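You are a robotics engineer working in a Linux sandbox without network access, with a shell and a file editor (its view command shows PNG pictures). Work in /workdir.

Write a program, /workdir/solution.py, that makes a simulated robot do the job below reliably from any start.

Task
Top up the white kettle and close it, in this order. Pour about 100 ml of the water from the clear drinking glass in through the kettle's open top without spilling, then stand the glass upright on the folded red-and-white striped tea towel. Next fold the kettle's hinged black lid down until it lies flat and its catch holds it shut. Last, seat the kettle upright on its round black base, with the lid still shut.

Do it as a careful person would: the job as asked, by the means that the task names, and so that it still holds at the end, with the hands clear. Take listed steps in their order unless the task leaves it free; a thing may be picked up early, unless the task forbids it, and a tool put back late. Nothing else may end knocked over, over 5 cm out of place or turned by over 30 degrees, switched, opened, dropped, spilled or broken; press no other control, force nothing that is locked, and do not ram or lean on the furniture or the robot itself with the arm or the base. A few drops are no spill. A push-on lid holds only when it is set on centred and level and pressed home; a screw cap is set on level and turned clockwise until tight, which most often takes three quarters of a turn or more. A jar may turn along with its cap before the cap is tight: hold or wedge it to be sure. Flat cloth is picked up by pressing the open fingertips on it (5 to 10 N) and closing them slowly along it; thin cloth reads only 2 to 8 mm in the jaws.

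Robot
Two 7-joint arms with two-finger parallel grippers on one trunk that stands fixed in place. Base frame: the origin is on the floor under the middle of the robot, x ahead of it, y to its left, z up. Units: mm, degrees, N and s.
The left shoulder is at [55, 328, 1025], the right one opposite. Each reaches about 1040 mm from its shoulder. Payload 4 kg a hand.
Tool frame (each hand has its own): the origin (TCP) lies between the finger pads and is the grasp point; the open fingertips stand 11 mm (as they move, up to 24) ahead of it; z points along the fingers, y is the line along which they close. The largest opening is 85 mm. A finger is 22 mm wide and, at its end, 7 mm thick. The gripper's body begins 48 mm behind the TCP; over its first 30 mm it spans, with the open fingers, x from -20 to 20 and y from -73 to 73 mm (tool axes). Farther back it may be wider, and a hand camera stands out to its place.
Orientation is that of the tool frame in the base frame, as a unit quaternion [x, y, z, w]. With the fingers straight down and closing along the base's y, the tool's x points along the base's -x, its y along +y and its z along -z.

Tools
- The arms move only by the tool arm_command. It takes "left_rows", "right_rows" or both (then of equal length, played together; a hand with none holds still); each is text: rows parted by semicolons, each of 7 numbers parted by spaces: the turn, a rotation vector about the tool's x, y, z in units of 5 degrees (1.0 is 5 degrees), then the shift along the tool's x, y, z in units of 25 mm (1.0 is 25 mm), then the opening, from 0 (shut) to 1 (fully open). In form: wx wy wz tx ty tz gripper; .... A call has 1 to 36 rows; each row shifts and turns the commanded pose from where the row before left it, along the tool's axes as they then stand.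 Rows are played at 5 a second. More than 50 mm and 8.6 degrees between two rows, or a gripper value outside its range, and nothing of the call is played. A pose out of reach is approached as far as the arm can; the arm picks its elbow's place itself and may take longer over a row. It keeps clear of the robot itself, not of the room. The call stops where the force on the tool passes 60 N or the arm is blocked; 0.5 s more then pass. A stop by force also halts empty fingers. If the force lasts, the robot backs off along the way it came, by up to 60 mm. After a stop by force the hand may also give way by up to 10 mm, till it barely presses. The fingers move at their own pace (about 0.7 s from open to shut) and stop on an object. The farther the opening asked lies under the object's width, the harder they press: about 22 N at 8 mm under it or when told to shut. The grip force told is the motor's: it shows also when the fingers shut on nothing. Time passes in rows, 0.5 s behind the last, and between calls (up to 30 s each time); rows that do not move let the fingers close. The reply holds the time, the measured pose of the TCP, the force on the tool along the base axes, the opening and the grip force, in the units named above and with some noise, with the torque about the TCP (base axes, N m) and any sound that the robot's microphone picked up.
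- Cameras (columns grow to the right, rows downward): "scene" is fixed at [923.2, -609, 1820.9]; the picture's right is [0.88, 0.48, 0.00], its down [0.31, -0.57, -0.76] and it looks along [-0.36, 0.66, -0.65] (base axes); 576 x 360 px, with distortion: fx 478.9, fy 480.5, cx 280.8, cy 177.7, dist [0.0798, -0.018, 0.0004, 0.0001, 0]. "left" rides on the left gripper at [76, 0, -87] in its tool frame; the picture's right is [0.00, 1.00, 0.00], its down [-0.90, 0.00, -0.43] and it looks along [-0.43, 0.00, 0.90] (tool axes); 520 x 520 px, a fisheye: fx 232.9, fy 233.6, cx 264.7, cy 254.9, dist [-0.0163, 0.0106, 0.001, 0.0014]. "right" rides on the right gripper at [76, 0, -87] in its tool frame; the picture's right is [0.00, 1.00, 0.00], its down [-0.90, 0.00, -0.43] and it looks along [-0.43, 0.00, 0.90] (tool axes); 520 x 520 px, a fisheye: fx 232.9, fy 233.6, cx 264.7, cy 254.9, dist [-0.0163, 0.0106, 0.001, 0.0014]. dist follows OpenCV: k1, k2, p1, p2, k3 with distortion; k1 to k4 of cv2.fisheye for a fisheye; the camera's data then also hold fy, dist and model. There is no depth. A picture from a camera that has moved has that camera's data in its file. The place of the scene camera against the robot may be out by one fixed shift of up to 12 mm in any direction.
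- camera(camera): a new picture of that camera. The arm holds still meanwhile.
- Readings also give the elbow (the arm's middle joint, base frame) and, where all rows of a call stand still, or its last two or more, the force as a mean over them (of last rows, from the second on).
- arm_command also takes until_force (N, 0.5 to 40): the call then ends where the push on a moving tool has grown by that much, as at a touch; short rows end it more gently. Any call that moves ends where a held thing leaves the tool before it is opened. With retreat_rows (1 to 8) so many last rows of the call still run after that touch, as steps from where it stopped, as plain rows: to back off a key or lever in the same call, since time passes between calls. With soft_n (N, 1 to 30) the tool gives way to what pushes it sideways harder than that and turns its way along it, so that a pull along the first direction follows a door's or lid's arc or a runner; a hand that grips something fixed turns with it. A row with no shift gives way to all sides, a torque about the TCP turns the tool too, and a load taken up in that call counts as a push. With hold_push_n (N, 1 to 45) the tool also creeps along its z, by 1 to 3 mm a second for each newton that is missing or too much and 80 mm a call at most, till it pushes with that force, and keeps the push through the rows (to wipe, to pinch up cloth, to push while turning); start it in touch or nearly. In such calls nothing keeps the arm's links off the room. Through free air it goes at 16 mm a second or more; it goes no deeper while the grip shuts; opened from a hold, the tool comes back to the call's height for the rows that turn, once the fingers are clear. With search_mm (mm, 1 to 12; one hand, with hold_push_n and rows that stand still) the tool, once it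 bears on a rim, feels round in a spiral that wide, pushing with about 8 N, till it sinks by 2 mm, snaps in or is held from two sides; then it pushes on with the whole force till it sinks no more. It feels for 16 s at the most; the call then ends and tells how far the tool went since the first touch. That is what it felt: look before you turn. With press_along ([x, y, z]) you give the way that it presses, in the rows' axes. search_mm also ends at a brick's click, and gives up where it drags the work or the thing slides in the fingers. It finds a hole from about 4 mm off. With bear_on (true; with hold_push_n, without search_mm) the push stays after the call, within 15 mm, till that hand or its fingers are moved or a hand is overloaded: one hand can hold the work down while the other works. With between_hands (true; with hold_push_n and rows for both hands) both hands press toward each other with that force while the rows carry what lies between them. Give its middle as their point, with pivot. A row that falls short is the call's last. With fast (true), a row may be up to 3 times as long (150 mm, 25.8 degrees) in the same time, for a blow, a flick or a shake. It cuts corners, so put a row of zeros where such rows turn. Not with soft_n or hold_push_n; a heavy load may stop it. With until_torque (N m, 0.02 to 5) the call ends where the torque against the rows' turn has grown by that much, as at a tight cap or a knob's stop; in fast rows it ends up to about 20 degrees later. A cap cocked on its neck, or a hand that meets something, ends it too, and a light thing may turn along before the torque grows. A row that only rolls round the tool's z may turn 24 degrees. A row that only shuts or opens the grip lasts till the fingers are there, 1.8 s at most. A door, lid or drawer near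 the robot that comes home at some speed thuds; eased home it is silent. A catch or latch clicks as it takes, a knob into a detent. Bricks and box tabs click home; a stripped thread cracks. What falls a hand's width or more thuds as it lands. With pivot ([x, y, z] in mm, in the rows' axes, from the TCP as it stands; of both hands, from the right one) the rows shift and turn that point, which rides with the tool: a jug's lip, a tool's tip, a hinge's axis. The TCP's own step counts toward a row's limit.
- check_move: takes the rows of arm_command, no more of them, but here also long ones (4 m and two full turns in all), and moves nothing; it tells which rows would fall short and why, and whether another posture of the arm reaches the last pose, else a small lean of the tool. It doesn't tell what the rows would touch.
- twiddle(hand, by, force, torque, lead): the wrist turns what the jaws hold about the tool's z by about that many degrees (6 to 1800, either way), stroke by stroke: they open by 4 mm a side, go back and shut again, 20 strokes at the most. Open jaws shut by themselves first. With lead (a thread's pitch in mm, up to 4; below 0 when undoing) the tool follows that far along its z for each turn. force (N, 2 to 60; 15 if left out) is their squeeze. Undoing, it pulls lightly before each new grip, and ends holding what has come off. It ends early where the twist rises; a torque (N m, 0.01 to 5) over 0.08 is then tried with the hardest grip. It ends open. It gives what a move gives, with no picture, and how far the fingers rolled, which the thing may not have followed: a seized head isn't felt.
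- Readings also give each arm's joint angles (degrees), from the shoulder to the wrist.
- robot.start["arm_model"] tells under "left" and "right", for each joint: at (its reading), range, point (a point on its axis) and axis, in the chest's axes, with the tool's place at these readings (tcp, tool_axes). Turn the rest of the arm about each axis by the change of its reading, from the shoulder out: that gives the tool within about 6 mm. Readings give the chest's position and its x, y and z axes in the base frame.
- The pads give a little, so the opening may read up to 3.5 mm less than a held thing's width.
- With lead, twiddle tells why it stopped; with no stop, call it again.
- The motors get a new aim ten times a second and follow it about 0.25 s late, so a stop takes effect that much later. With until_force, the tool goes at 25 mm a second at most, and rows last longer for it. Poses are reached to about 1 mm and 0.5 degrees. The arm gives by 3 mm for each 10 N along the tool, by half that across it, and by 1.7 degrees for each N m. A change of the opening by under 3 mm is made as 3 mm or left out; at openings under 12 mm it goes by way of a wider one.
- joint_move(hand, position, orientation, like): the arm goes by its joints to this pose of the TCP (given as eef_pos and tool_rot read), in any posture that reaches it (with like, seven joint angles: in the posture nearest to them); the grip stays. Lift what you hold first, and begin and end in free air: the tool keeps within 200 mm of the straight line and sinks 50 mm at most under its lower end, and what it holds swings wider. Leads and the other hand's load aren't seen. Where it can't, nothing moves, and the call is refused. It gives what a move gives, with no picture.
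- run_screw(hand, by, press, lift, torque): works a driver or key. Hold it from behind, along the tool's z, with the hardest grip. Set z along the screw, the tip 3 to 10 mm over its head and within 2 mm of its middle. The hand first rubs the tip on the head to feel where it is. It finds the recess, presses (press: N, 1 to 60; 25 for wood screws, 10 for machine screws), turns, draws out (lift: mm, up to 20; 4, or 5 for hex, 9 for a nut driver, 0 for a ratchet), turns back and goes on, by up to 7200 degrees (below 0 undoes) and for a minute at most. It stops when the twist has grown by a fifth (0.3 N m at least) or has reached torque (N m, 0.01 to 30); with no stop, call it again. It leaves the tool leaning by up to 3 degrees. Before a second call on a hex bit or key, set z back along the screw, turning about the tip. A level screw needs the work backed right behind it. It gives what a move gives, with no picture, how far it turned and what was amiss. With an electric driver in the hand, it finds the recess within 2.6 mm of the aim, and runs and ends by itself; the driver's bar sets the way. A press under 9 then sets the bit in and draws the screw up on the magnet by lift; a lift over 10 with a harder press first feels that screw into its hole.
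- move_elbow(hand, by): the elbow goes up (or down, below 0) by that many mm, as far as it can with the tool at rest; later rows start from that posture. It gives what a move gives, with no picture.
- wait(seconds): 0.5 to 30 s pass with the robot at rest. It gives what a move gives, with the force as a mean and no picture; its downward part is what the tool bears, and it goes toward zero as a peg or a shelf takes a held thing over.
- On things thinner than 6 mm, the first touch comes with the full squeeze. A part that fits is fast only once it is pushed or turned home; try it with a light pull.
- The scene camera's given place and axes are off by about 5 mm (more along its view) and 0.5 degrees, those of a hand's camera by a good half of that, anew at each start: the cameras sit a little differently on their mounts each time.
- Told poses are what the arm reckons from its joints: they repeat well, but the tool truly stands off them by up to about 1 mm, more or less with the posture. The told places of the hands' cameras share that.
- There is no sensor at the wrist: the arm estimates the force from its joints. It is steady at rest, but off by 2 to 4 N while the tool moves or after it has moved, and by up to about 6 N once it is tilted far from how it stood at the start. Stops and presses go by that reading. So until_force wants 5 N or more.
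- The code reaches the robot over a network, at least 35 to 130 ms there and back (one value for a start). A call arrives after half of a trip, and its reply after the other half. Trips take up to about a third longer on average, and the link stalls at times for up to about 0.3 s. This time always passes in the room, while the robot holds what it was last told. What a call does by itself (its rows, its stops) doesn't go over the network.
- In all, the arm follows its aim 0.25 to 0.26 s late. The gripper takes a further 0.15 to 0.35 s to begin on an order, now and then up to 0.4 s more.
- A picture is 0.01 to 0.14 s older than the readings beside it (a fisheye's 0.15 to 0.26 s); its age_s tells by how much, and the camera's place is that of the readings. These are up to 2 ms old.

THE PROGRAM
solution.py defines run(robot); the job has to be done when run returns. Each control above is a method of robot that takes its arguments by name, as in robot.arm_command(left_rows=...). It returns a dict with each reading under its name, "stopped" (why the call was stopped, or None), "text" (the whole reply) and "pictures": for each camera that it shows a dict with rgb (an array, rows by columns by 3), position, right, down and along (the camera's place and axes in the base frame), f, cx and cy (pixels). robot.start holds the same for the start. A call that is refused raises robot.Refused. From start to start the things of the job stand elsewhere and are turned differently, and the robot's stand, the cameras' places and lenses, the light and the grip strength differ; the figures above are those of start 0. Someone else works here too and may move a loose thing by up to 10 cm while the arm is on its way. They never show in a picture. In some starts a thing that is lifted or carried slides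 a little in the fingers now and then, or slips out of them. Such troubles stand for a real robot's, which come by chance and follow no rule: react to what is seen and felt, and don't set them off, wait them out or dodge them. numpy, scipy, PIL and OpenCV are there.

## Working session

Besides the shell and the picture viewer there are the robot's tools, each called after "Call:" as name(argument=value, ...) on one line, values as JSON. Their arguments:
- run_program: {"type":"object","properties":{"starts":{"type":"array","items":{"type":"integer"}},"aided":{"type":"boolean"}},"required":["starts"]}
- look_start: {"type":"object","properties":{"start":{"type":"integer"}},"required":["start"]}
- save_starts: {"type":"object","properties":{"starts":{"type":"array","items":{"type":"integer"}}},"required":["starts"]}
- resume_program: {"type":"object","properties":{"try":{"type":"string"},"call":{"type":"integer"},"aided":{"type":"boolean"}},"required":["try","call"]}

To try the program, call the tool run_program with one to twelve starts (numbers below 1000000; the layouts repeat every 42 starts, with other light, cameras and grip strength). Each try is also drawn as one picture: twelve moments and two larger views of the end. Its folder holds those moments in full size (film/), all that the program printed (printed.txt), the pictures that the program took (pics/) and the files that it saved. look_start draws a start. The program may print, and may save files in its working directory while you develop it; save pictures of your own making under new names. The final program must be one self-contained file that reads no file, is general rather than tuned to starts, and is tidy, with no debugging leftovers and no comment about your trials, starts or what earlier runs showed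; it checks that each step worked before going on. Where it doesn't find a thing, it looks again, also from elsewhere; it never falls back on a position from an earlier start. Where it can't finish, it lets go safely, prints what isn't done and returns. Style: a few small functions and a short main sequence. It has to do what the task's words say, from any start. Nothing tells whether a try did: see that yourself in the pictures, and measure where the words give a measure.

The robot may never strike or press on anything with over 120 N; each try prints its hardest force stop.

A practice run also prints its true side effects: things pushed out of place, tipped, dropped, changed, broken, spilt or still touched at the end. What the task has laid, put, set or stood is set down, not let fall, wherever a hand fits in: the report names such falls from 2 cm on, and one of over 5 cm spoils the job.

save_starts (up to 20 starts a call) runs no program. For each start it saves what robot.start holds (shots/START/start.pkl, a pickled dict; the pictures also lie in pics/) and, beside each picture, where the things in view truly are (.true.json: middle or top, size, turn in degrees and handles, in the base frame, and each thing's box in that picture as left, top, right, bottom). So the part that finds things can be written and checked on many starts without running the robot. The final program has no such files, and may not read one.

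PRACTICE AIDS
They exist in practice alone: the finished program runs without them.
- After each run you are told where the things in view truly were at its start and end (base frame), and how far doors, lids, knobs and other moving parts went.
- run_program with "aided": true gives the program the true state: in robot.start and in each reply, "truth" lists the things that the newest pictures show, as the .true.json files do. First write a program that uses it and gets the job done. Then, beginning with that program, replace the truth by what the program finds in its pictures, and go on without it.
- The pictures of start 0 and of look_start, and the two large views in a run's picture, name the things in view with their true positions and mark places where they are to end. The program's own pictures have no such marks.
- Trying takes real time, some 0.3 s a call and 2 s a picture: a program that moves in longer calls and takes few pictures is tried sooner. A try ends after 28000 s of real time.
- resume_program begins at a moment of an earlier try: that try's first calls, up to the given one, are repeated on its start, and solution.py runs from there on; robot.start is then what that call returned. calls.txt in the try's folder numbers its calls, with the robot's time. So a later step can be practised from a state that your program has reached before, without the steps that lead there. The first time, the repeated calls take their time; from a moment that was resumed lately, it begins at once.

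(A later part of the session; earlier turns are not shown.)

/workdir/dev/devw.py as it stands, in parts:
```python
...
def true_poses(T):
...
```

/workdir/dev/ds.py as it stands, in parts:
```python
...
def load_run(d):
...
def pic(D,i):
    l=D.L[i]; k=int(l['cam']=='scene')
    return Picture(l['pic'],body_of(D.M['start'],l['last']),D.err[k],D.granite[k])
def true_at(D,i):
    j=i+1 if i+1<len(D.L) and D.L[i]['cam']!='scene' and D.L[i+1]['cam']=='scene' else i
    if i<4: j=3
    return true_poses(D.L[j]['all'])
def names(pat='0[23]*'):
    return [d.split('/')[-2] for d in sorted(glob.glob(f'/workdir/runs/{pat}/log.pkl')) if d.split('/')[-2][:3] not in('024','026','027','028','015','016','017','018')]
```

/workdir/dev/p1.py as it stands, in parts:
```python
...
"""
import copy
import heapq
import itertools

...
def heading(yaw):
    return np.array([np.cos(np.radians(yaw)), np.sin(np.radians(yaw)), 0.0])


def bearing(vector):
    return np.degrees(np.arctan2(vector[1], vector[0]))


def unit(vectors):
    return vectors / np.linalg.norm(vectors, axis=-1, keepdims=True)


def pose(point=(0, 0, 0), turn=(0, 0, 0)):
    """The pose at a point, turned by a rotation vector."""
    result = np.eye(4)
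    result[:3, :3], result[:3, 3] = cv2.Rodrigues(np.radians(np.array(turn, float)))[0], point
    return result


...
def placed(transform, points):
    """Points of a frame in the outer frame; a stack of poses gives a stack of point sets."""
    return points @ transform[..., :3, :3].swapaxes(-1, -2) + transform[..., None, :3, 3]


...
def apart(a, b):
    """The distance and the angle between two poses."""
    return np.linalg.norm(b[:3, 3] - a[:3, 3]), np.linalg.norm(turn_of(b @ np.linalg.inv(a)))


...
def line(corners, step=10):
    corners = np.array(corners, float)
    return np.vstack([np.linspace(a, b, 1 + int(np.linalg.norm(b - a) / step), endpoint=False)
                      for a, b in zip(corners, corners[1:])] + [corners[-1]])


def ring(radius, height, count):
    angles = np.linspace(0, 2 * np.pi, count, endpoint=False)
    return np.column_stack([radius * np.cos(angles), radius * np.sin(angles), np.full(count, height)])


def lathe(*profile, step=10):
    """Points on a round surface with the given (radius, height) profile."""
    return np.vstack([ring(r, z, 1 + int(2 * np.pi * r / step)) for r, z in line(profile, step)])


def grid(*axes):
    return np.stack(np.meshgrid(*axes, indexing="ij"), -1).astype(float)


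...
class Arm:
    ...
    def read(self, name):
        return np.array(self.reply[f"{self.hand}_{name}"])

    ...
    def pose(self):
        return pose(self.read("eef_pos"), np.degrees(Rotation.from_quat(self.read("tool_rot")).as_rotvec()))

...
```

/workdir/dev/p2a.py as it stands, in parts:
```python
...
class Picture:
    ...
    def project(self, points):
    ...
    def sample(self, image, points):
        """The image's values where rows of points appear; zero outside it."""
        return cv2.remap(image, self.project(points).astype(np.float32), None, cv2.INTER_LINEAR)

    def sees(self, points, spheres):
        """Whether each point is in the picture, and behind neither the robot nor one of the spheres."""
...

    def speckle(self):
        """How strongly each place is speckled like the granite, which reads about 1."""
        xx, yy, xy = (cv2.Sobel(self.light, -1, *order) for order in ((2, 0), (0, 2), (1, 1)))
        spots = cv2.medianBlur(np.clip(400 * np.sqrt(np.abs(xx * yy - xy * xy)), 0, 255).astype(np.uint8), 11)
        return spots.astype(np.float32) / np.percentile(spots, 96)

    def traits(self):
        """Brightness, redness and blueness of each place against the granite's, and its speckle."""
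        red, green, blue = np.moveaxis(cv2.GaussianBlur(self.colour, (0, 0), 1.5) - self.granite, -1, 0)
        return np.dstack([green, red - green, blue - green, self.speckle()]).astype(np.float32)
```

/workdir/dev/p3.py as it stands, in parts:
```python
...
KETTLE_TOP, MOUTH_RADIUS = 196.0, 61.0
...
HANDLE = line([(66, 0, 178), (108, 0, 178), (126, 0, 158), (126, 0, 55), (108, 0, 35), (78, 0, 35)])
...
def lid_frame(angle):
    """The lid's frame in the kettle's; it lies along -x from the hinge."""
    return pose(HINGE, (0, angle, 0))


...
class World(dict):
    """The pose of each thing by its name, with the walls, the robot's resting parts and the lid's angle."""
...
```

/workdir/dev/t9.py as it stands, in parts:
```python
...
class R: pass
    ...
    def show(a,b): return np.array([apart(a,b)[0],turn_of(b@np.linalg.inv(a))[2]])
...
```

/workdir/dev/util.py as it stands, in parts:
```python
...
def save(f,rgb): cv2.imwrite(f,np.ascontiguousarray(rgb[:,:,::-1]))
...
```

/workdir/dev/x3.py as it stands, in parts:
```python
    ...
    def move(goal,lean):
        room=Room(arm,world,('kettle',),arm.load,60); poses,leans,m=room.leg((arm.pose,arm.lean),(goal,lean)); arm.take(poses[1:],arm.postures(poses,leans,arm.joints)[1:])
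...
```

```bash
cd /workdir/dev; cat > p2c.py <<'E'

# ---------------------------------------------------------------- finding the things
# An edge is three rows: a point, the way from it to the brighter side, and the surface's normal. It shows
# where the view grazes that surface; a border between colours has a zero normal and shows from all sides.

def round_edges(profile, bright, step=6):
    """The outline of a round surface; the profile gives radius, height and the normal's rise."""
    return np.vstack([np.stack([ring(r, z, 48), -bright * normals, normals], 1) for r, z, rise in line(profile, step)
                      for normals in [ring(*heading(rise)[:2], 48)]])


def border(radius, height, rise):
    return np.stack([ring(radius, height, 72), ring(*heading(rise)[:2], 72), np.zeros((72, 3))], 1)


def bar_edges(curve, radius):
    """The outline of a dark bar that bends in the xz plane."""
    across = np.cross(unit(np.gradient(curve, axis=0)), [0, 1, 0])
    normals = np.vstack([x * across + [0, y, 0] for x, y, _ in ring(1, 0, 48)])
    return np.stack([np.tile(curve, (48, 1)) + radius * normals, normals, normals], 1)


def moved(transform, edges):
    return edges @ transform[:3, :3].T + np.outer([1, 0, 0], transform[:3, 3])


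def kettle_edges(lid_angle):
    lid = moved(lid_frame(lid_angle) @ pose((-61, 0, 0)), round_edges([(58, -3, -90), (61, 2, 0), (57, 8, 70)], -1))
    return np.vstack([round_edges([(78, 20, 0), (76, 70, 5), (62, 190, 7)], 1, 3), border(78, 15, 90),
                      round_edges([(76, 0, -80), (78, 2, 0), (78, 12, 0)], -1), border(58, 196, 0),
                      bar_edges(line(HANDLE, 5)[2:-2], 10.5), lid])
E
cat > c4.py <<'E'
from ds import *
ims=[]
for d,sel in (('030_start52',None),('030_start76',None),('029_start47',None),('029_start73',None)):
    D=load_run(d); c=[]
    for i,l in enumerate(D.L):
        if l['cam']!='scene' and l.get('name') and not l['load']:
            W=true_at(D,i); p=pic(D,i); k=placed(W['kettle'],np.array([[0,0,100.]]))[0]
            ang=np.degrees(np.arccos(unit(k-p.eye)@p.camera[:3,2])); dist=np.linalg.norm(k-p.eye)
            if ang<35 and 200<dist<420: c.append(i)
    for i in [c[0],c[len(c)//2],c[-1]]:
        W=true_at(D,i); p=pic(D,i); lid=D.L[i+1]['all']['kettle lid']['now']
        E=moved(W['kettle'],kettle_edges(lid)); E=E[np.abs(np.sum(unit(E[:,0]-p.eye)*E[:,2],1))<0.065]
        sp=np.array([(0,0,z,r) for z,r in((40,74),(70,72),(100,68),(135,60))],float); sp[:,:3]=placed(W['kettle'],sp[:,:3]); E=E[p.sees(E[:,0],sp)]
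        uv=p.project(E[:,0]); c0=(uv.max(0)+uv.min(0))/2; s=min(4,480/np.ptp(uv,axis=0).max())
        A=np.array([[s,0,260-s*c0[0]],[0,s,260-s*c0[1]]]); im=cv2.warpAffine(np.clip(255*(p.data['rgb']/255.)**0.7,0,255).astype(np.uint8),A,(520,520),flags=cv2.INTER_CUBIC)
        for u in uv@A[:,:2].T+A[:,2]: cv2.circle(im,tuple(np.round(u*16).astype(int)),12,(255,0,0),-1,cv2.LINE_AA,4)
        ims.append(im)
util.save('v.png',util.grid(ims,4))
E
python c4.py
```

```text
(no output)
```

View /workdir/dev/v.png

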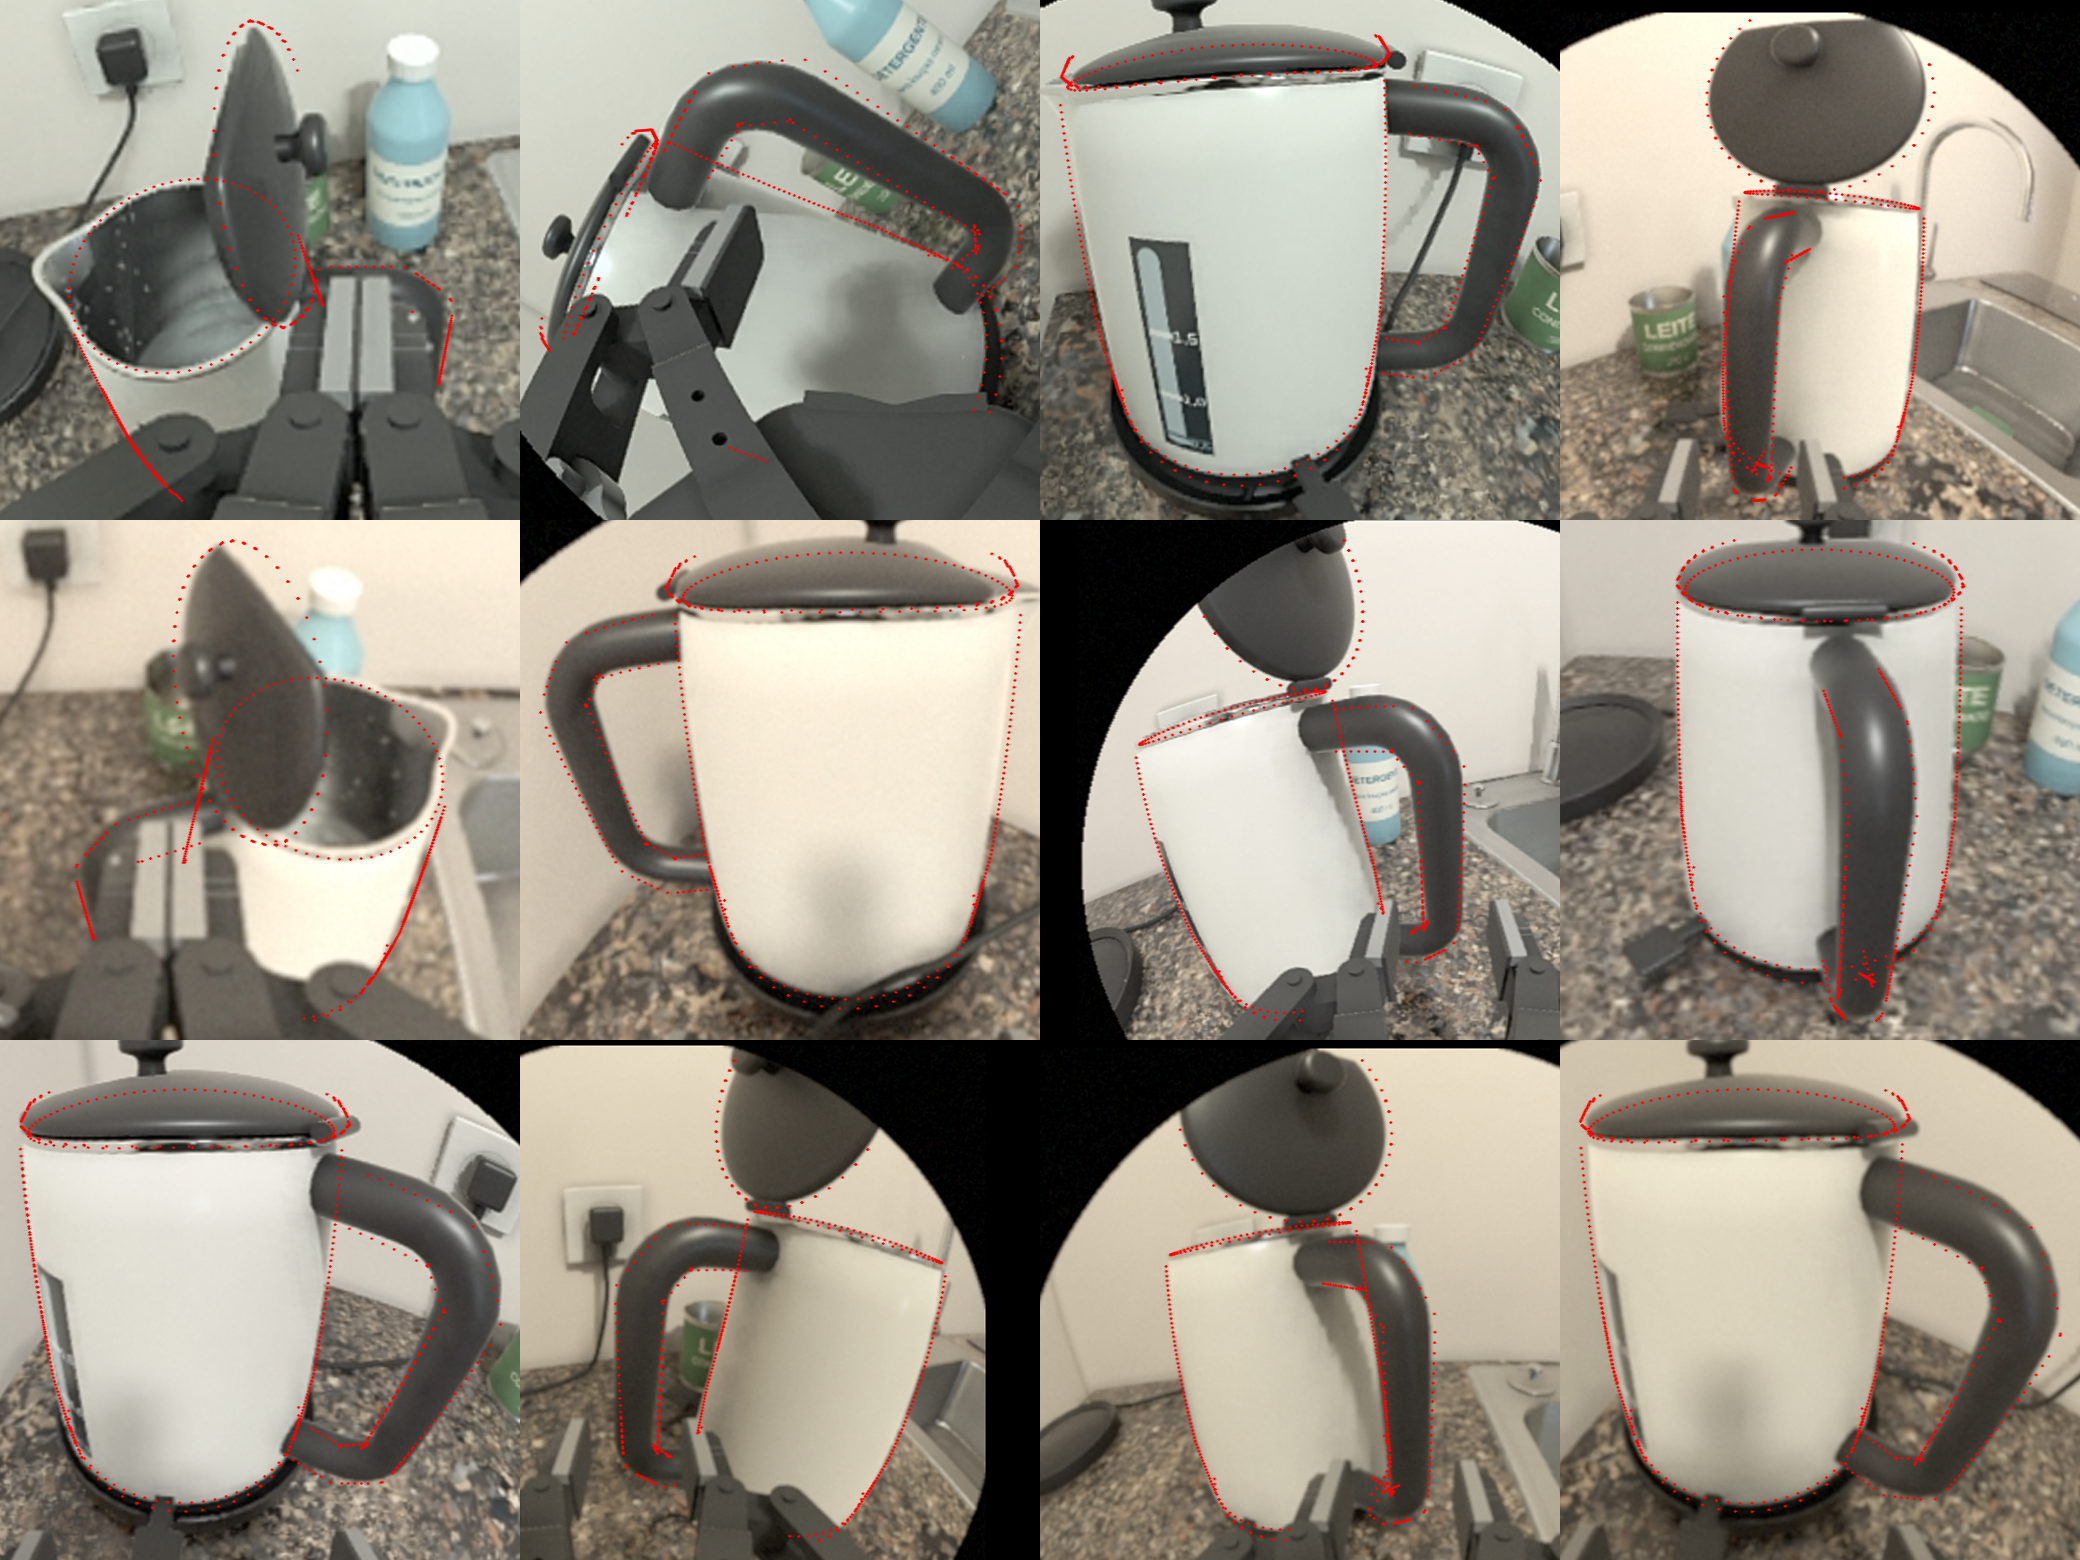

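```bash
cd /workdir/dev; cat > c5.py <<'E'
from ds import *
views=[]
for d in names('0[23][059]*')[::2]:
    D=load_run(d); c=[]
    for i,l in enumerate(D.L[:-1]):
        if l['cam']!='scene' and (l.get('name') or i<3) and not (l.get('load') and l['load'][0]=='kettle') and (i<3 or D.L[i+1]['cam']=='scene'):
            T=D.L[max(i+1,3)]['all']; 
            if T['kettle']['tilt'] or T['kettle']['foot_top_z'][0]>912: continue
            W=true_at(D,i); p=pic(D,i); k=placed(W['kettle'],np.array([[0,0,100.]]))[0]
            ang=np.degrees(np.arccos(unit(k-p.eye)@p.camera[:3,2])); dist=np.linalg.norm(k-p.eye)
            if ang<45 and 180<dist<450 and len(c)<5: c.append(i); del p.colour; views.append((p,W['kettle'],T['kettle lid']['now']))
print(len(views))
P=dict(dx=0,r20=78,r45=77.5,r80=75,r130=69,r190=62,zb=15,rb=78,rf=78,rm=58,zm=196,hx=126,hx2=126,ht=178,hb=35,hr=10.5,hr2=10.5,c1=14,c2=14,lx=-61,lr=57,lz=0,ld=12)
def parts(P,lid):
    g=lambda *k:[P[x] for x in k]
    hx,hx2,ht,hb,c1,c2=g('hx','hx2','ht','hb','c1','c2')
    top=line([(70,0,ht),(hx-2*c1,0,ht),(hx-.6*c1,0,ht-.6*c1),(hx,0,ht-2*c1),((hx+hx2)/2,0,110)],5)
    low=line([((hx+hx2)/2,0,110),(hx2,0,hb+2*c2),(hx2-.6*c2,0,hb+.6*c2),(hx2-2*c2,0,hb),(85,0,hb)],5)
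    lr,lz,ld=g('lr','lz','ld')
    L=round_edges([(lr-1,lz-2,-90),(lr,lz,0),(lr-1,lz+2,55),(lr*.6,lz+ld*.7,75),(lr*.25,lz+ld,85)],-1); L=L[L[:,0,0]>-44]
    return dict(body=round_edges([(P['r20'],20,0),(P['r45'],45,2),(P['r80'],80,5),(P['r130'],130,7),(P['r190'],185,7)],1,4),foot=np.vstack([border(P['rb'],P['zb'],90),round_edges([(P['rf']-1,0,-80),(P['rf'],2,0),(P['rf'],10,0)],-1)]),
      mouth=border(P['rm'],P['zm'],0),handle=np.vstack([bar_edges(top,P['hr']),bar_edges(low,P['hr2'])]),lid=moved(lid_frame(lid)@pose((P['lx'],0,0)),L))
SP=np.array([(0,0,z,r) for z,r in((40,74),(70,72),(100,68),(135,60))],float)
def score(P,which):
    tot=0;n=0; cache={}
    for p,K,lid in views:
        if lid not in cache: cache[lid]=np.vstack([v for k,v in parts(P,lid).items() if k in which])
        K=K@pose((P['dx'],0,0)); E=moved(K,cache[lid]); E=E[np.abs(np.sum(unit(E[:,0]-p.eye)*E[:,2],1))<0.065]
        E=E[p.sees(E[:,0],np.c_[placed(K,SP[:,:3]),SP[:,3]])]
        if len(E):
            a,b=p.sample(p.light,np.array([E[:,0]+1.2*E[:,1],E[:,0]-1.2*E[:,1]])); tot+=np.tanh((a-b)/0.5).sum(); n+=len(E)
    return tot/n
G=dict(body='r20 r45 r80 r130 r190',foot='zb rb rf',mouth='rm zm',handle='hx hx2 ht hb hr hr2 c1 c2',lid='lx lr lz ld')
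for step in (2,1,1,.5):
    for which,keys in [(list(G),['dx'])]+[([k],v.split()) for k,v in G.items()]:
        best=score(P,which)
        for k in keys:
            for s in(step,-step):
                for _ in range(3):
                    Q=dict(P); Q[k]+=s; v=score(Q,which)
                    if v>best: best,P=v,Q
                    else: break
        print(which[0],'%.3f'%best,end=' ')
    print(P,flush=True)
E
time python c5.py
```

```text
82
body 0.223 body 0.306 foot 0.111 mouth 0.159 handle 0.224 lid 0.420 {'dx': 0, 'r20': 78, 'r45': 77.5, 'r80': 73, 'r130': 69, 'r190': 62, 'zb': 15, 'rb': 76, 'rf': 84, 'rm': 56, 'zm': 194, 'hx': 126, 'hx2': 128, 'ht': 180, 'hb': 41, 'hr': 10.5, 'hr2': 10.5, 'c1': 12, 'c2': 14, 'lx': -61, 'lr': 59, 'lz': 0, 'ld': 10}
body 0.263 body 0.309 foot 0.118 mouth 0.162 handle 0.235 lid 0.434 {'dx': 0, 'r20': 78, 'r45': 77.5, 'r80': 74, 'r130': 69, 'r190': 62, 'zb': 14, 'rb': 75, 'rf': 86, 'rm': 56, 'zm': 195, 'hx': 125, 'hx2': 129, 'ht': 180, 'hb': 42, 'hr': 10.5, 'hr2': 9.5, 'c1': 12, 'c2': 14, 'lx': -62, 'lr': 58, 'lz': -1, 'ld': 12}
body 0.270 body 0.309 foot 0.118 mouth 0.170 handle 0.237 lid 0.434 {'dx': 0, 'r20': 78, 'r45': 77.5, 'r80': 74, 'r130': 69, 'r190': 62, 'zb': 14, 'rb': 75, 'rf': 86, 'rm': 55, 'zm': 196, 'hx': 124, 'hx2': 129, 'ht': 180, 'hb': 42, 'hr': 10.5, 'hr2': 9.5, 'c1': 12, 'c2': 14, 'lx': -62, 'lr': 58, 'lz': -1, 'ld': 12}
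body 0.276 body 0.320 foot 0.119 mouth 0.169 handle 0.240 lid 0.438 {'dx': 0.5, 'r20': 78.5, 'r45': 77.5, 'r80': 74, 'r130': 68.5, 'r190': 62, 'zb': 13.5, 'rb': 75, 'rf': 86.5, 'rm': 55, 'zm': 195.5, 'hx': 124, 'hx2': 128.5, 'ht': 180, 'hb': 42, 'hr': 10.5, 'hr2': 10.0, 'c1': 12, 'c2': 14.5, 'lx': -61.5, 'lr': 58.5, 'lz': -1, 'ld': 11.0}
real	0m15.529s
user	0m15.355s
sys	0m0.356s
```

```bash
cd /workdir/dev; cat > c3b.py <<'E'
from ds import *
S={}
def add(k,p,pts,T,sp):
    pts=pts[p.sees(pts,sp)]
    if len(pts)>3: S.setdefault((k,p.data['model']=='fisheye'),[]).append(p.sample(T,pts[None])[0])
SP=np.array([(0,0,z,r) for z,r in((40,80),(70,80),(100,75),(135,70),(200,70),(260,70))],float)
for d in names():
    D=load_run(d); W=true_at(D,0); F=true_poses(D.L[-1]['all']); W.update({k:F[k] for k in('bottle','tin') if k in F})
    sp=np.c_[placed(W['kettle'],SP[:,:3]),SP[:,3]]
    for i in range(4):
        p=pic(D,i); T=p.traits()
        for k,pts in dict(bottle=lathe((20,10),(20,140)),tin=lathe((25,5),(25,50)),towel=lathe((5,17),(65,17)),glass=lathe((22,10),(22,50)),base=lathe((10,15),(70,15))).items():
            if k in W: add(k,p,placed(W[k],pts),T,sp)
        add('granite',p,D.plane[D.bare][::100],T,sp)
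        add('kettle',p,placed(W['kettle'],lathe((60,25),(50,110))),T,sp[:0])
np.set_printoptions(precision=2)
for k in sorted(S): print(k,len(S[k]),*[np.percentile(np.vstack(S[k])[:,c],[5,25,50,75,95]) for c in range(4)])
for d in names('0[23]9*'):
    D=load_run(d); F=true_poses(D.L[-1]['all']); print(d,[(F[k]-D.M['world'][k])[:2,3] for k in('bottle','tin') if k in F and k in D.M['world']],D.granite)
E
python c3b.py
```

```text
('base', False) 43 [-0.72 -0.6  -0.53 -0.48 -0.4 ] [-0.09 -0.08 -0.07 -0.07 -0.06] [0.05 0.06 0.07 0.08 0.08] [0.06 0.1  0.14 0.21 0.33]
('base', True) 141 [-0.63 -0.54 -0.48 -0.43 -0.34] [-0.09 -0.08 -0.07 -0.07 -0.06] [0.06 0.06 0.07 0.07 0.08] [0.08 0.12 0.17 0.23 0.37]
('bottle', False) 43 [0.11 0.41 0.53 0.6  0.67] [-0.34 -0.33 -0.28 -0.13 -0.1 ] [0.04 0.06 0.11 0.14 0.15] [0.05 0.1  0.18 0.32 0.48]
('bottle', True) 79 [-0.06  0.46  0.58  0.66  0.73] [-0.33 -0.32 -0.2  -0.11 -0.09] [0.01 0.05 0.09 0.13 0.15] [0.07 0.15 0.34 0.45 0.81]
('glass', False) 47 [-0.01  0.08  0.14  0.19  0.26] [-0.09 -0.08 -0.08 -0.07 -0.05] [0.02 0.03 0.04 0.04 0.06] [0.28 0.37 0.43 0.52 0.7 ]
('glass', True) 141 [-0.07  0.    0.05  0.1   0.2 ] [-0.1  -0.08 -0.08 -0.07 -0.04] [0.01 0.03 0.04 0.05 0.06] [0.33 0.41 0.48 0.58 0.76]
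('granite', False) 48 [-0.42 -0.13  0.    0.12  0.34] [-0.07 -0.02 -0.01  0.    0.27] [-0.03 -0.01  0.    0.02  0.05] [0.34 0.65 0.81 0.96 1.18]
('granite', True) 144 [-0.39 -0.14  0.    0.13  0.35] [-0.07 -0.03 -0.01  0.    0.14] [-0.03 -0.01  0.    0.02  0.05] [0.35 0.6  0.76 0.94 1.23]
('kettle', False) 48 [-0.59  0.23  0.42  0.64  0.72] [-0.11 -0.09 -0.09 -0.08 -0.06] [0.01 0.04 0.05 0.06 0.08] [0.02 0.04 0.07 0.21 0.68]
('kettle', True) 144 [-0.42  0.28  0.55  0.71  0.8 ] [-0.12 -0.09 -0.08 -0.07 -0.05] [0.   0.04 0.05 0.06 0.08] [0.03 0.05 0.09 0.26 0.7 ]
('tin', False) 42 [-0.4  -0.11  0.17  0.45  0.75] [-0.33 -0.29 -0.21 -0.11 -0.06] [-0.15 -0.1  -0.04  0.06  0.14] [0.06 0.21 0.44 0.75 0.97]
('tin', True) 72 [-0.59 -0.24 -0.05  0.15  0.38] [-0.26 -0.22 -0.19 -0.11 -0.07] [-0.17 -0.13 -0.11 -0.05  0.04] [0.41 0.62 0.76 0.91 1.14]
('towel', False) 48 [-0.21 -0.06  0.13  0.33  0.53] [0.1  0.22 0.35 0.49 0.63] [0.02 0.03 0.04 0.04 0.05] [0.24 0.31 0.39 0.48 0.65]
('towel', True) 143 [-0.37 -0.23  0.04  0.41  0.67] [0.02 0.16 0.41 0.64 0.76] [0.01 0.02 0.03 0.04 0.05] [0.22 0.3  0.36 0.44 0.61]
029_start42 [array([ 3.81, 15.91]), array([ 3.81, 15.91])] [array([4.69, 4.61, 4.49], dtype=float32), array([4.82, 4.71, 4.61], dtype=float32)]
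029_start47 [array([ 5.47, 13.62]), array([ 4.61, 13.62])] [array([4.78, 4.69, 4.58], dtype=float32), array([4.84, 4.77, 4.67], dtype=float32)]
029_start50 [array([-3.91, 11.98]), array([-2.18, 11.8 ])] [array([4.78, 4.65, 4.52], dtype=float32), array([4.87, 4.74, 4.61], dtype=float32)]
029_start53 [array([ 8.4, 22.8]), array([ 6.68, 22.81])] [array([4.81, 4.7 , 4.55], dtype=float32), array([4.82, 4.7 , 4.54], dtype=float32)]
029_start55 [array([-70.91, -30.65]), array([-59.7 , -29.82])] [array([4.56, 4.44, 4.3 ], dtype=float32), array([4.75, 4.64, 4.49], dtype=float32)]
029_start66 [array([ 7.8 , 16.22]), array([ 6.94, 16.03])] [array([4.79, 4.64, 4.47], dtype=float32), array([4.7 , 4.57, 4.4 ], dtype=float32)]
029_start73 [array([ 0.75, 12.63]), array([ 0.75, 12.63])] [array([4.83, 4.69, 4.51], dtype=float32), array([4.77, 4.67, 4.5 ], dtype=float32)]
029_start77 [array([0.11, 9.68]), array([0.11, 9.68])] [array([4.76, 4.66, 4.51], dtype=float32), array([4.81, 4.69, 4.52], dtype=float32)]
```

```bash
cd /workdir/dev; cat > p2c.py <<'E'

# ---------------------------------------------------------------- finding the things
# An edge is three rows: a point, the way from it to the brighter side, and the surface's normal. It shows
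# where the view grazes that surface; a border between colours has a zero normal and shows from all sides.

def round_edges(profile, bright=1, step=6):
    """The outline of a round surface; the profile gives radius, height and the normal's rise."""
    return np.vstack([np.stack([ring(r, z, 48), -bright * normals, normals], 1) for r, z, rise in line(profile, step)
                      for normals in [ring(*heading(rise)[:2], 48)]])


def border(radius, height, rise):
    return np.stack([ring(radius, height, 72), ring(*heading(rise)[:2], 72), np.zeros((72, 3))], 1)


def bar_edges(curve, radius):
    """The outline of a dark bar that bends in the xz plane."""
    across = np.cross(unit(np.gradient(curve, axis=0)), [0, 1, 0])
    normals = np.vstack([x * across + [0, y, 0] for x, y, _ in ring(1, 0, 48)])
    return np.stack([np.tile(curve, (48, 1)) + radius * normals, normals, normals], 1)


def moved(transform, edges):
    return edges @ transform[:3, :3].T + np.outer([1, 0, 0], transform[:3, 3])


# For each thing: its traits in a picture, how much they vary, and the outline of what has these traits.
LOOKS = {"kettle": ((0.6, -0.09, 0.05, 0.05), (0.3, 0.06, 0.05, 0.2),
                    [(75, 13.5, -70), (78.5, 20, 0), (77.5, 45, 3), (74, 80, 6), (62, 188, 6)]),
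         "towel": ((0, 0.5, 0.03, 0), (9, 0.25, 0.1, 9), [(86, 14, -80), (86, 16, 80)]),
         "base": ((-0.5, -0.07, 0.07, 0.1), (0.18, 0.04, 0.03, 0.2), [(88, 0, -80), (89.5, 2, 0), (89, 21, 0), (87, 23, 80)]),
         "bottle": ((0.55, -0.33, 0.13, 0), (0.4, 0.1, 0.06, 9), [(30, 0, -80), (31, 3, 0), (31, 135, 0), (18, 165, 80)]),
         "tin": ((-0.1, -0.22, -0.12, 0), (0.4, 0.08, 0.07, 9), [(36, 0, -80), (37, 3, 0), (37, 70, 0), (36, 72, 80)]),
         "glass": ((0.07, -0.08, 0.04, 0.45), (0.14, 0.03, 0.025, 0.2), [(32, 3, -80), (34, 6, 0), (37, 58, 0), (36, 60, 80)])}


def sharp_edges(name, lid_angle):
    """The edges between bright and dark by which a thing is placed exactly; None if its colour has to do."""
    if name == "kettle":
        lid = round_edges([(57.5, -3, -90), (58.5, -1, 0), (57.5, 1, 55), (35, 7, 75), (15, 10, 85)], -1)
        handle = line([(70, 0, 180), (100, 0, 180), (117, 0, 173), (124, 0, 156), (128.5, 0, 71), (120, 0, 51),
                       (100, 0, 42), (85, 0, 42)], 5)
        return np.vstack([round_edges(LOOKS[name][2], step=4), border(56, KETTLE_TOP, 0), bar_edges(handle, 10.3),
                          moved(lid_frame(lid_angle) @ pose((-61.5, 0, 0)), lid[lid[:, 0, 0] > -44])])
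    if name == "glass":
        return round_edges([(38.4 + 1.2 * x, 91 + 1.2 * y, bearing((x, y)) % 360) for x, y, _ in ring(1, 0, 12)], -1)
    return round_edges(LOOKS[name][2], -1) if name == "base" else None


def blockers(name, place, lid_angle):
    """Spheres inside a thing, which hide what lies behind it."""
    spheres = np.zeros((0, 4))
    if name == "kettle":
        lid = placed(lid_frame(lid_angle), np.vstack([ring(38, 4, 9), ring(12, 4, 3)]) - [60, 0, 0])
        spheres = np.vstack([[(0, 0, 45, 72), (0, 0, 75, 71), (0, 0, 105, 68), (0, 0, 136, 60)],
                             np.c_[HANDLE, np.full(len(HANDLE), 8)], np.c_[lid, np.full(len(lid), 12)]])
    return np.c_[placed(place, spheres[:, :3]), spheres[:, 3]]


class Fit:
    """Tells how well poses of a thing lay its outline, or its sharp edges, on what the pictures show."""

    def __init__(self, pictures, world, name, sharp):
        traits, spread, outline = LOOKS[name]
        self.pictures, self.name, self.world = pictures, name, world
        self.edges = sharp_edges(name, world.lid_angle) if sharp else None
        self.images = [2 * picture.light for picture in pictures]
        if self.edges is None:
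            self.edges = round_edges(outline, step=9)
            self.images = [cv2.blur(np.exp(-np.sum(((picture.traits - traits) / spread) ** 2, 2) / 2), (5, 5))
                           for picture in pictures]

    def scores(self, start, moves, blur):
        """The contrast along the edges in view, for each of the small moves in the thing's own frame."""
        spheres = np.vstack([blockers(*thing, self.world.lid_angle) for thing in {**self.world, self.name: start}.items()])
        points, _, normals = moved(start, self.edges).swapaxes(0, 1)
        total, self.count = np.zeros(len(moves)), 0
        for picture, image in zip(self.pictures, self.images):
            shown = np.abs(np.sum(unit(points - picture.eye) * normals, 1)) < 0.065
            shown[shown] = picture.sees(points[shown], spheres)
            if shown.any():
                pixel = np.linalg.norm(points[shown] - picture.eye, axis=1, keepdims=True) / picture.data["f"]
                across = np.hypot(blur, pixel) * self.edges[shown, 1]
                bright, dark = (picture.sample(image, placed(start @ moves, self.edges[shown, 0] + side * across))
                                for side in (1, -1))
                total += np.sum(np.tanh(bright - dark) - BY_CHANCE, 1); self.count += shown.sum()
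        return total

    def best(self, start, moves, blur):
        scores = self.scores(start, moves, blur)
        return scores.max(), start @ moves[scores.argmax()]

    def refine(self, start, axes, steps):
        """Climb to the best pose near the start, along or about the given axes; gives its score too."""
        for step in steps:
            moves = small_moves(axes, [0, step, -step])
            for _ in range(5):
                (score, start), last = self.best(start, moves, 0.7 * step), start
                if np.allclose(start, last):
                    break
        return score, start


BY_CHANCE = 0.08


def small_moves(axes, sizes):
    """All moves with these sizes in mm along the axes 0 to 2, and at 100 mm from the axes 3 to 5 about those."""
    moves = np.array(list(itertools.product(sizes, repeat=len(axes)))) @ np.eye(6)[list(axes)]
    return np.array([pose(move[:3], 0.57 * move[3:]) for move in moves])


def candidates(pictures, world, name, spots, count):
    """The poses near the spots where the thing's colour and outline show best."""
    fit, moves = Fit(pictures, world, name, False), small_moves((0, 1), np.arange(-25, 26, 10))
    found = []
    for _, place in sorted((fit.best(pose(spot), moves, 18 if name == "towel" else 9) for spot in spots), key=lambda x: -x[0]):
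        if len(found) < count and all(apart(place, other)[0] > 45 for other in found):
            found.append(place)
    return [fit.refine(place, (0, 1), [20 if name == "towel" else 8, 4]) for place in found]
E
python - <<'E'
s=open('p2a.py').read()
s=s.replace("    def traits(self):","    @functools.cached_property\n    def traits(self):").replace("return np.dstack([green, red - green, blue - green, self.speckle()]).astype(np.float32)","return np.dstack([green, red - green, blue - green, self.speckle])").replace("    def speckle(self):","    @functools.cached_property\n    def speckle(self):")
open('p2a.py','w').write(s)
s=open('p2b.py').read().replace('speckle()','speckle'); open('p2b.py','w').write(s)
s=open('p1.py').read().replace('import copy\n','import copy\nimport functools\n'); open('p1.py','w').write(s)
E
cat > c6.py <<'E'
from ds import *
for d in names()[int(sys.argv[1])::int(sys.argv[2])]:
    D=load_run(d); W=true_at(D,0); F=true_poses(D.L[-1]['all']); W.update({k:F[k] for k in('bottle','tin') if k in F})
    pics=[pic(D,i) for i in range(4)]; w=World(D.M['walls'],None); t=time.time()
    spots=D.plane[::24,::24].reshape(-1,3); spots=spots[(cKDTree(D.plane[D.bare][::5]).query(spots)[0]<140)&np.all(spots@w.walls[0].T<w.walls[1]+10,1)]
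    print(d,len(spots),end=' ')
    for name in LOOKS:
        c=candidates(pics,w,name,spots,3); c.sort(key=lambda x:-x[0])
        e=apart(c[0][1],W[name])[0] if name in W else -1
        print(name,'%.0f'%e+'!!!'*int(e>20),'(%.0f %.0f)'%(c[0][0],c[1][0]),end=' | ')
        w[name]=W['kettle'] if name=='kettle' else c[0][1]
    print('%.0fs'%(time.time()-t),flush=True)
E
export OMP_NUM_THREADS=1 OPENBLAS_NUM_THREADS=1; python c6.py 0 2 > o1.txt 2>&1 & python c6.py 1 2 > o2.txt 2>&1; wait; cat o1.txt o2.txt | sort
```

```text
020_start0 201 kettle 5 (28 7) | towel 6 (9 8) | base 22!!! (4 2) | bottle 3 (37 2) | tin 2 (16 -5) | glass 3 (31 10) | 3s
020_start1 201 kettle 7 (40 -13) | towel 8 (10 9) | base 21!!! (16 15) | bottle 3 (13 13) | tin 3 (18 -5) | glass 2 (53 12) | 3s
020_start2 211 kettle 531!!! (5 -2) | towel 24!!! (10 10) | base 22!!! (10 4) | bottle -1 (41 -4) | tin -1 (38 -5) | glass 2 (45 1) | 3s
020_start3 196 kettle 9 (34 4) | towel 1 (9 8) | base 22!!! (18 -0) | bottle 2 (26 -1) | tin 4 (5 -4) | glass 4 (36 6) | 3s
020_start4 191 kettle 7 (29 26) | towel 1 (8 8) | base 23!!! (16 11) | bottle 5 (30 -11) | tin 11 (6 0) | glass 7 (9 1) | 3s
020_start5 205 kettle 8 (37 37) | towel 4 (10 9) | base 19 (21 21) | bottle 4 (28 -5) | tin 2 (-0 -4) | glass 2 (95 8) | 3s
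020_start6 204 kettle 5 (24 2) | towel 2 (10 9) | base 23!!! (13 2) | bottle 7 (40 -4) | tin 2 (25 -3) | glass 572!!! (9 8) | 3s
020_start7 192 kettle 7 (21 2) | towel 23!!! (7 7) | base 4 (24 16) | bottle 4 (79 -5) | tin 8 (-8 -9) | glass 1 (18 11) | 3s
020_start8 199 kettle 9 (49 4) | towel 25!!! (12 12) | base 20 (11 5) | bottle 2 (34 4) | tin 59!!! (0 -1) | glass 5 (66 8) | 3s
020_start9 206 kettle 4 (11 -15) | towel 4 (6 6) | base 26!!! (14 9) | bottle 1 (49 -5) | tin 3 (37 35) | glass 6 (16 8) | 3s
021_start12 233 kettle 7 (36 -1) | towel 22!!! (7 7) | base 638!!! (1 -3) | bottle -1 (27 0) | tin -1 (6 -2) | glass 3 (73 3) | 3s
021_start15 196 kettle 5 (24 2) | towel 19 (13 13) | base 22!!! (10 -4) | bottle 11 (26 -8) | tin 3 (10 -7) | glass 0 (95 3) | 3s
021_start18 193 kettle 5 (32 1) | towel 22!!! (11 10) | base 21!!! (19 16) | bottle -1 (38 -5) | tin -1 (22 -3) | glass 3 (16 12) | 3s
021_start7 187 kettle 7 (21 -5) | towel 19 (7 7) | base 4 (25 25) | bottle 4 (85 -3) | tin 4 (-9 -9) | glass 1 (18 11) | 3s
022_start0 201 kettle 5 (29 6) | towel 5 (8 8) | base 20!!! (4 2) | bottle 3 (39 2) | tin 2 (16 -6) | glass 3 (30 8) | 3s
022_start12 213 kettle 7 (38 -2) | towel 22!!! (7 7) | base 16 (-2 -3) | bottle -1 (30 1) | tin -1 (5 -2) | glass 1 (69 4) | 3s
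022_start15 196 kettle 5 (25 -1) | towel 20!!! (13 13) | base 22!!! (10 -3) | bottle 9 (28 -8) | tin 3 (11 -7) | glass 4 (98 4) | 3s
022_start21 201 kettle 10 (11 0) | towel 24!!! (12 11) | base 21!!! (2 -3) | bottle 3 (39 -12) | tin 1 (28 24) | glass 5 (22 6) | 3s
022_start3 195 kettle 9 (35 3) | towel 1 (9 9) | base 23!!! (21 -2) | bottle 2 (24 0) | tin 4 (6 -4) | glass 3 (34 8) | 3s
022_start8 199 kettle 5 (51 3) | towel 21!!! (12 12) | base 23!!! (13 10) | bottle 3 (36 3) | tin 2 (2 1) | glass 5 (76 11) | 3s
023_start12 213 kettle 7 (39 -3) | towel 3 (7 7) | base 18 (-3 -3) | bottle 2 (31 2) | tin 1 (6 -2) | glass 1 (74 2) | 3s
023_start13 172 kettle 13 (17 -6) | towel 1 (8 8) | base 25!!! (12 12) | bottle 6 (21 -6) | tin 12 (20 5) | glass 5 (33 1) | 2s
023_start6 206 kettle 5 (21 2) | towel 3 (10 10) | base 21!!! (15 2) | bottle 8 (40 -4) | tin 2 (27 -3) | glass 570!!! (8 2) | 3s
023_start8 199 kettle 5 (51 5) | towel 21!!! (12 12) | base 23!!! (11 5) | bottle 3 (36 4) | tin 2 (2 1) | glass 5 (76 9) | 3s
025_start0 204 kettle 5 (31 7) | towel 5 (8 8) | base 22!!! (4 1) | bottle 3 (39 2) | tin 2 (15 -5) | glass 3 (33 9) | 3s
025_start10 182 kettle 8 (30 7) | towel 20!!! (12 12) | base 16 (12 4) | bottle 3 (43 -3) | tin 2 (5 0) | glass 4 (94 0) | 3s
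025_start11 214 kettle 6 (47 -5) | towel 6 (10 10) | base 23!!! (5 4) | bottle 2 (32 -5) | tin 5 (9 -3) | glass 5 (13 13) | 3s
025_start13 171 kettle 12 (17 -5) | towel 2 (8 8) | base 28!!! (12 12) | bottle 6 (21 -4) | tin 12 (19 2) | glass 9 (31 0) | 3s
025_start31 202 kettle 5 (45 0) | towel 22!!! (14 14) | base 27!!! (7 7) | bottle 5 (34 -2) | tin 61!!! (3 2) | glass 1 (42 3) | 3s
025_start35 206 kettle 12 (37 -3) | towel 6 (11 11) | base 20!!! (17 10) | bottle 2 (30 29) | tin 6 (2 -4) | glass 8 (26 26) | 3s
025_start6 205 kettle 5 (22 1) | towel 2 (10 9) | base 21!!! (16 1) | bottle 8 (40 -4) | tin 2 (27 -3) | glass 24!!! (7 7) | 3s
025_start8 199 kettle 5 (50 2) | towel 21!!! (12 12) | base 20 (11 5) | bottle 1 (36 4) | tin 2 (3 0) | glass 5 (75 7) | 3s
029_start42 217 kettle 9 (30 5) | towel 5 (9 9) | base 25!!! (8 8) | bottle 2 (35 0) | tin 2 (16 0) | glass 2 (21 6) | 3s
029_start47 205 kettle 6 (44 44) | towel 1 (10 7) | base 23!!! (32 -2) | bottle 1 (25 0) | tin 3 (10 0) | glass 3 (94 4) | 3s
029_start50 201 kettle 9 (40 7) | towel 21!!! (10 10) | base 26!!! (6 6) | bottle 1 (32 -1) | tin 451!!! (-4 -4) | glass 3 (52 3) | 3s
029_start53 207 kettle 4 (46 0) | towel 5 (7 7) | base 18 (22 22) | bottle 6 (30 -5) | tin 7 (15 0) | glass 2 (18 8) | 3s
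029_start55 175 kettle 18 (20 5) | towel 3 (10 9) | base 25!!! (6 6) | bottle 5 (25 -6) | tin 12 (17 2) | glass 5 (35 3) | 3s
029_start66 208 kettle 5 (18 10) | towel 1 (9 9) | base 7 (18 17) | bottle 13 (18 0) | tin 1 (1 0) | glass 1 (98 9) | 3s
029_start73 213 kettle 8 (52 7) | towel 20!!! (13 13) | base 17 (19 19) | bottle 1 (32 2) | tin 6 (1 0) | glass 3 (49 2) | 3s
029_start77 213 kettle 10 (32 3) | towel 4 (11 11) | base 25!!! (6 -4) | bottle 3 (28 -2) | tin 1 (1 -4) | glass 2 (24 5) | 3s
030_start119 194 kettle 11 (33 4) | towel 4 (12 12) | base 24!!! (22 -1) | bottle 2 (31 -8) | tin 7 (7 7) | glass 6 (19 8) | 3s
030_start51 201 kettle 5 (8 -2) | towel 8 (7 7) | base 18 (21 12) | bottle 4 (44 -7) | tin 3 (36 0) | glass 5 (16 2) | 3s
030_start52 213 kettle 4 (29 24) | towel 4 (12 12) | base 25!!! (18 18) | bottle 0 (46 -0) | tin 1 (34 -4) | glass 7 (54 7) | 3s
030_start64 224 kettle 7 (47 6) | towel 1 (10 10) | base 27!!! (7 7) | bottle 4 (44 -1) | tin 5 (19 -2) | glass 5 (48 2) | 3s
030_start76 206 kettle 8 (32 -2) | towel 2 (10 10) | base 29!!! (8 -4) | bottle 5 (16 -4) | tin 7 (31 9) | glass 5 (54 0) | 3s
030_start83 200 kettle 484!!! (28 7) | towel 16 (13 13) | base 10 (9 2) | bottle 5 (72 -12) | tin 3 (37 36) | glass 2 (45 -3) | 3s
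030_start84 205 kettle 10 (28 0) | towel 5 (10 9) | base 19 (8 -3) | bottle 3 (39 0) | tin 1 (14 0) | glass 5 (22 3) | 3s
030_start92 190 kettle 7 (50 1) | towel 7 (9 9) | base 19 (24 2) | bottle 4 (35 -3) | tin 2 (7 -4) | glass 3 (90 7) | 2s
```

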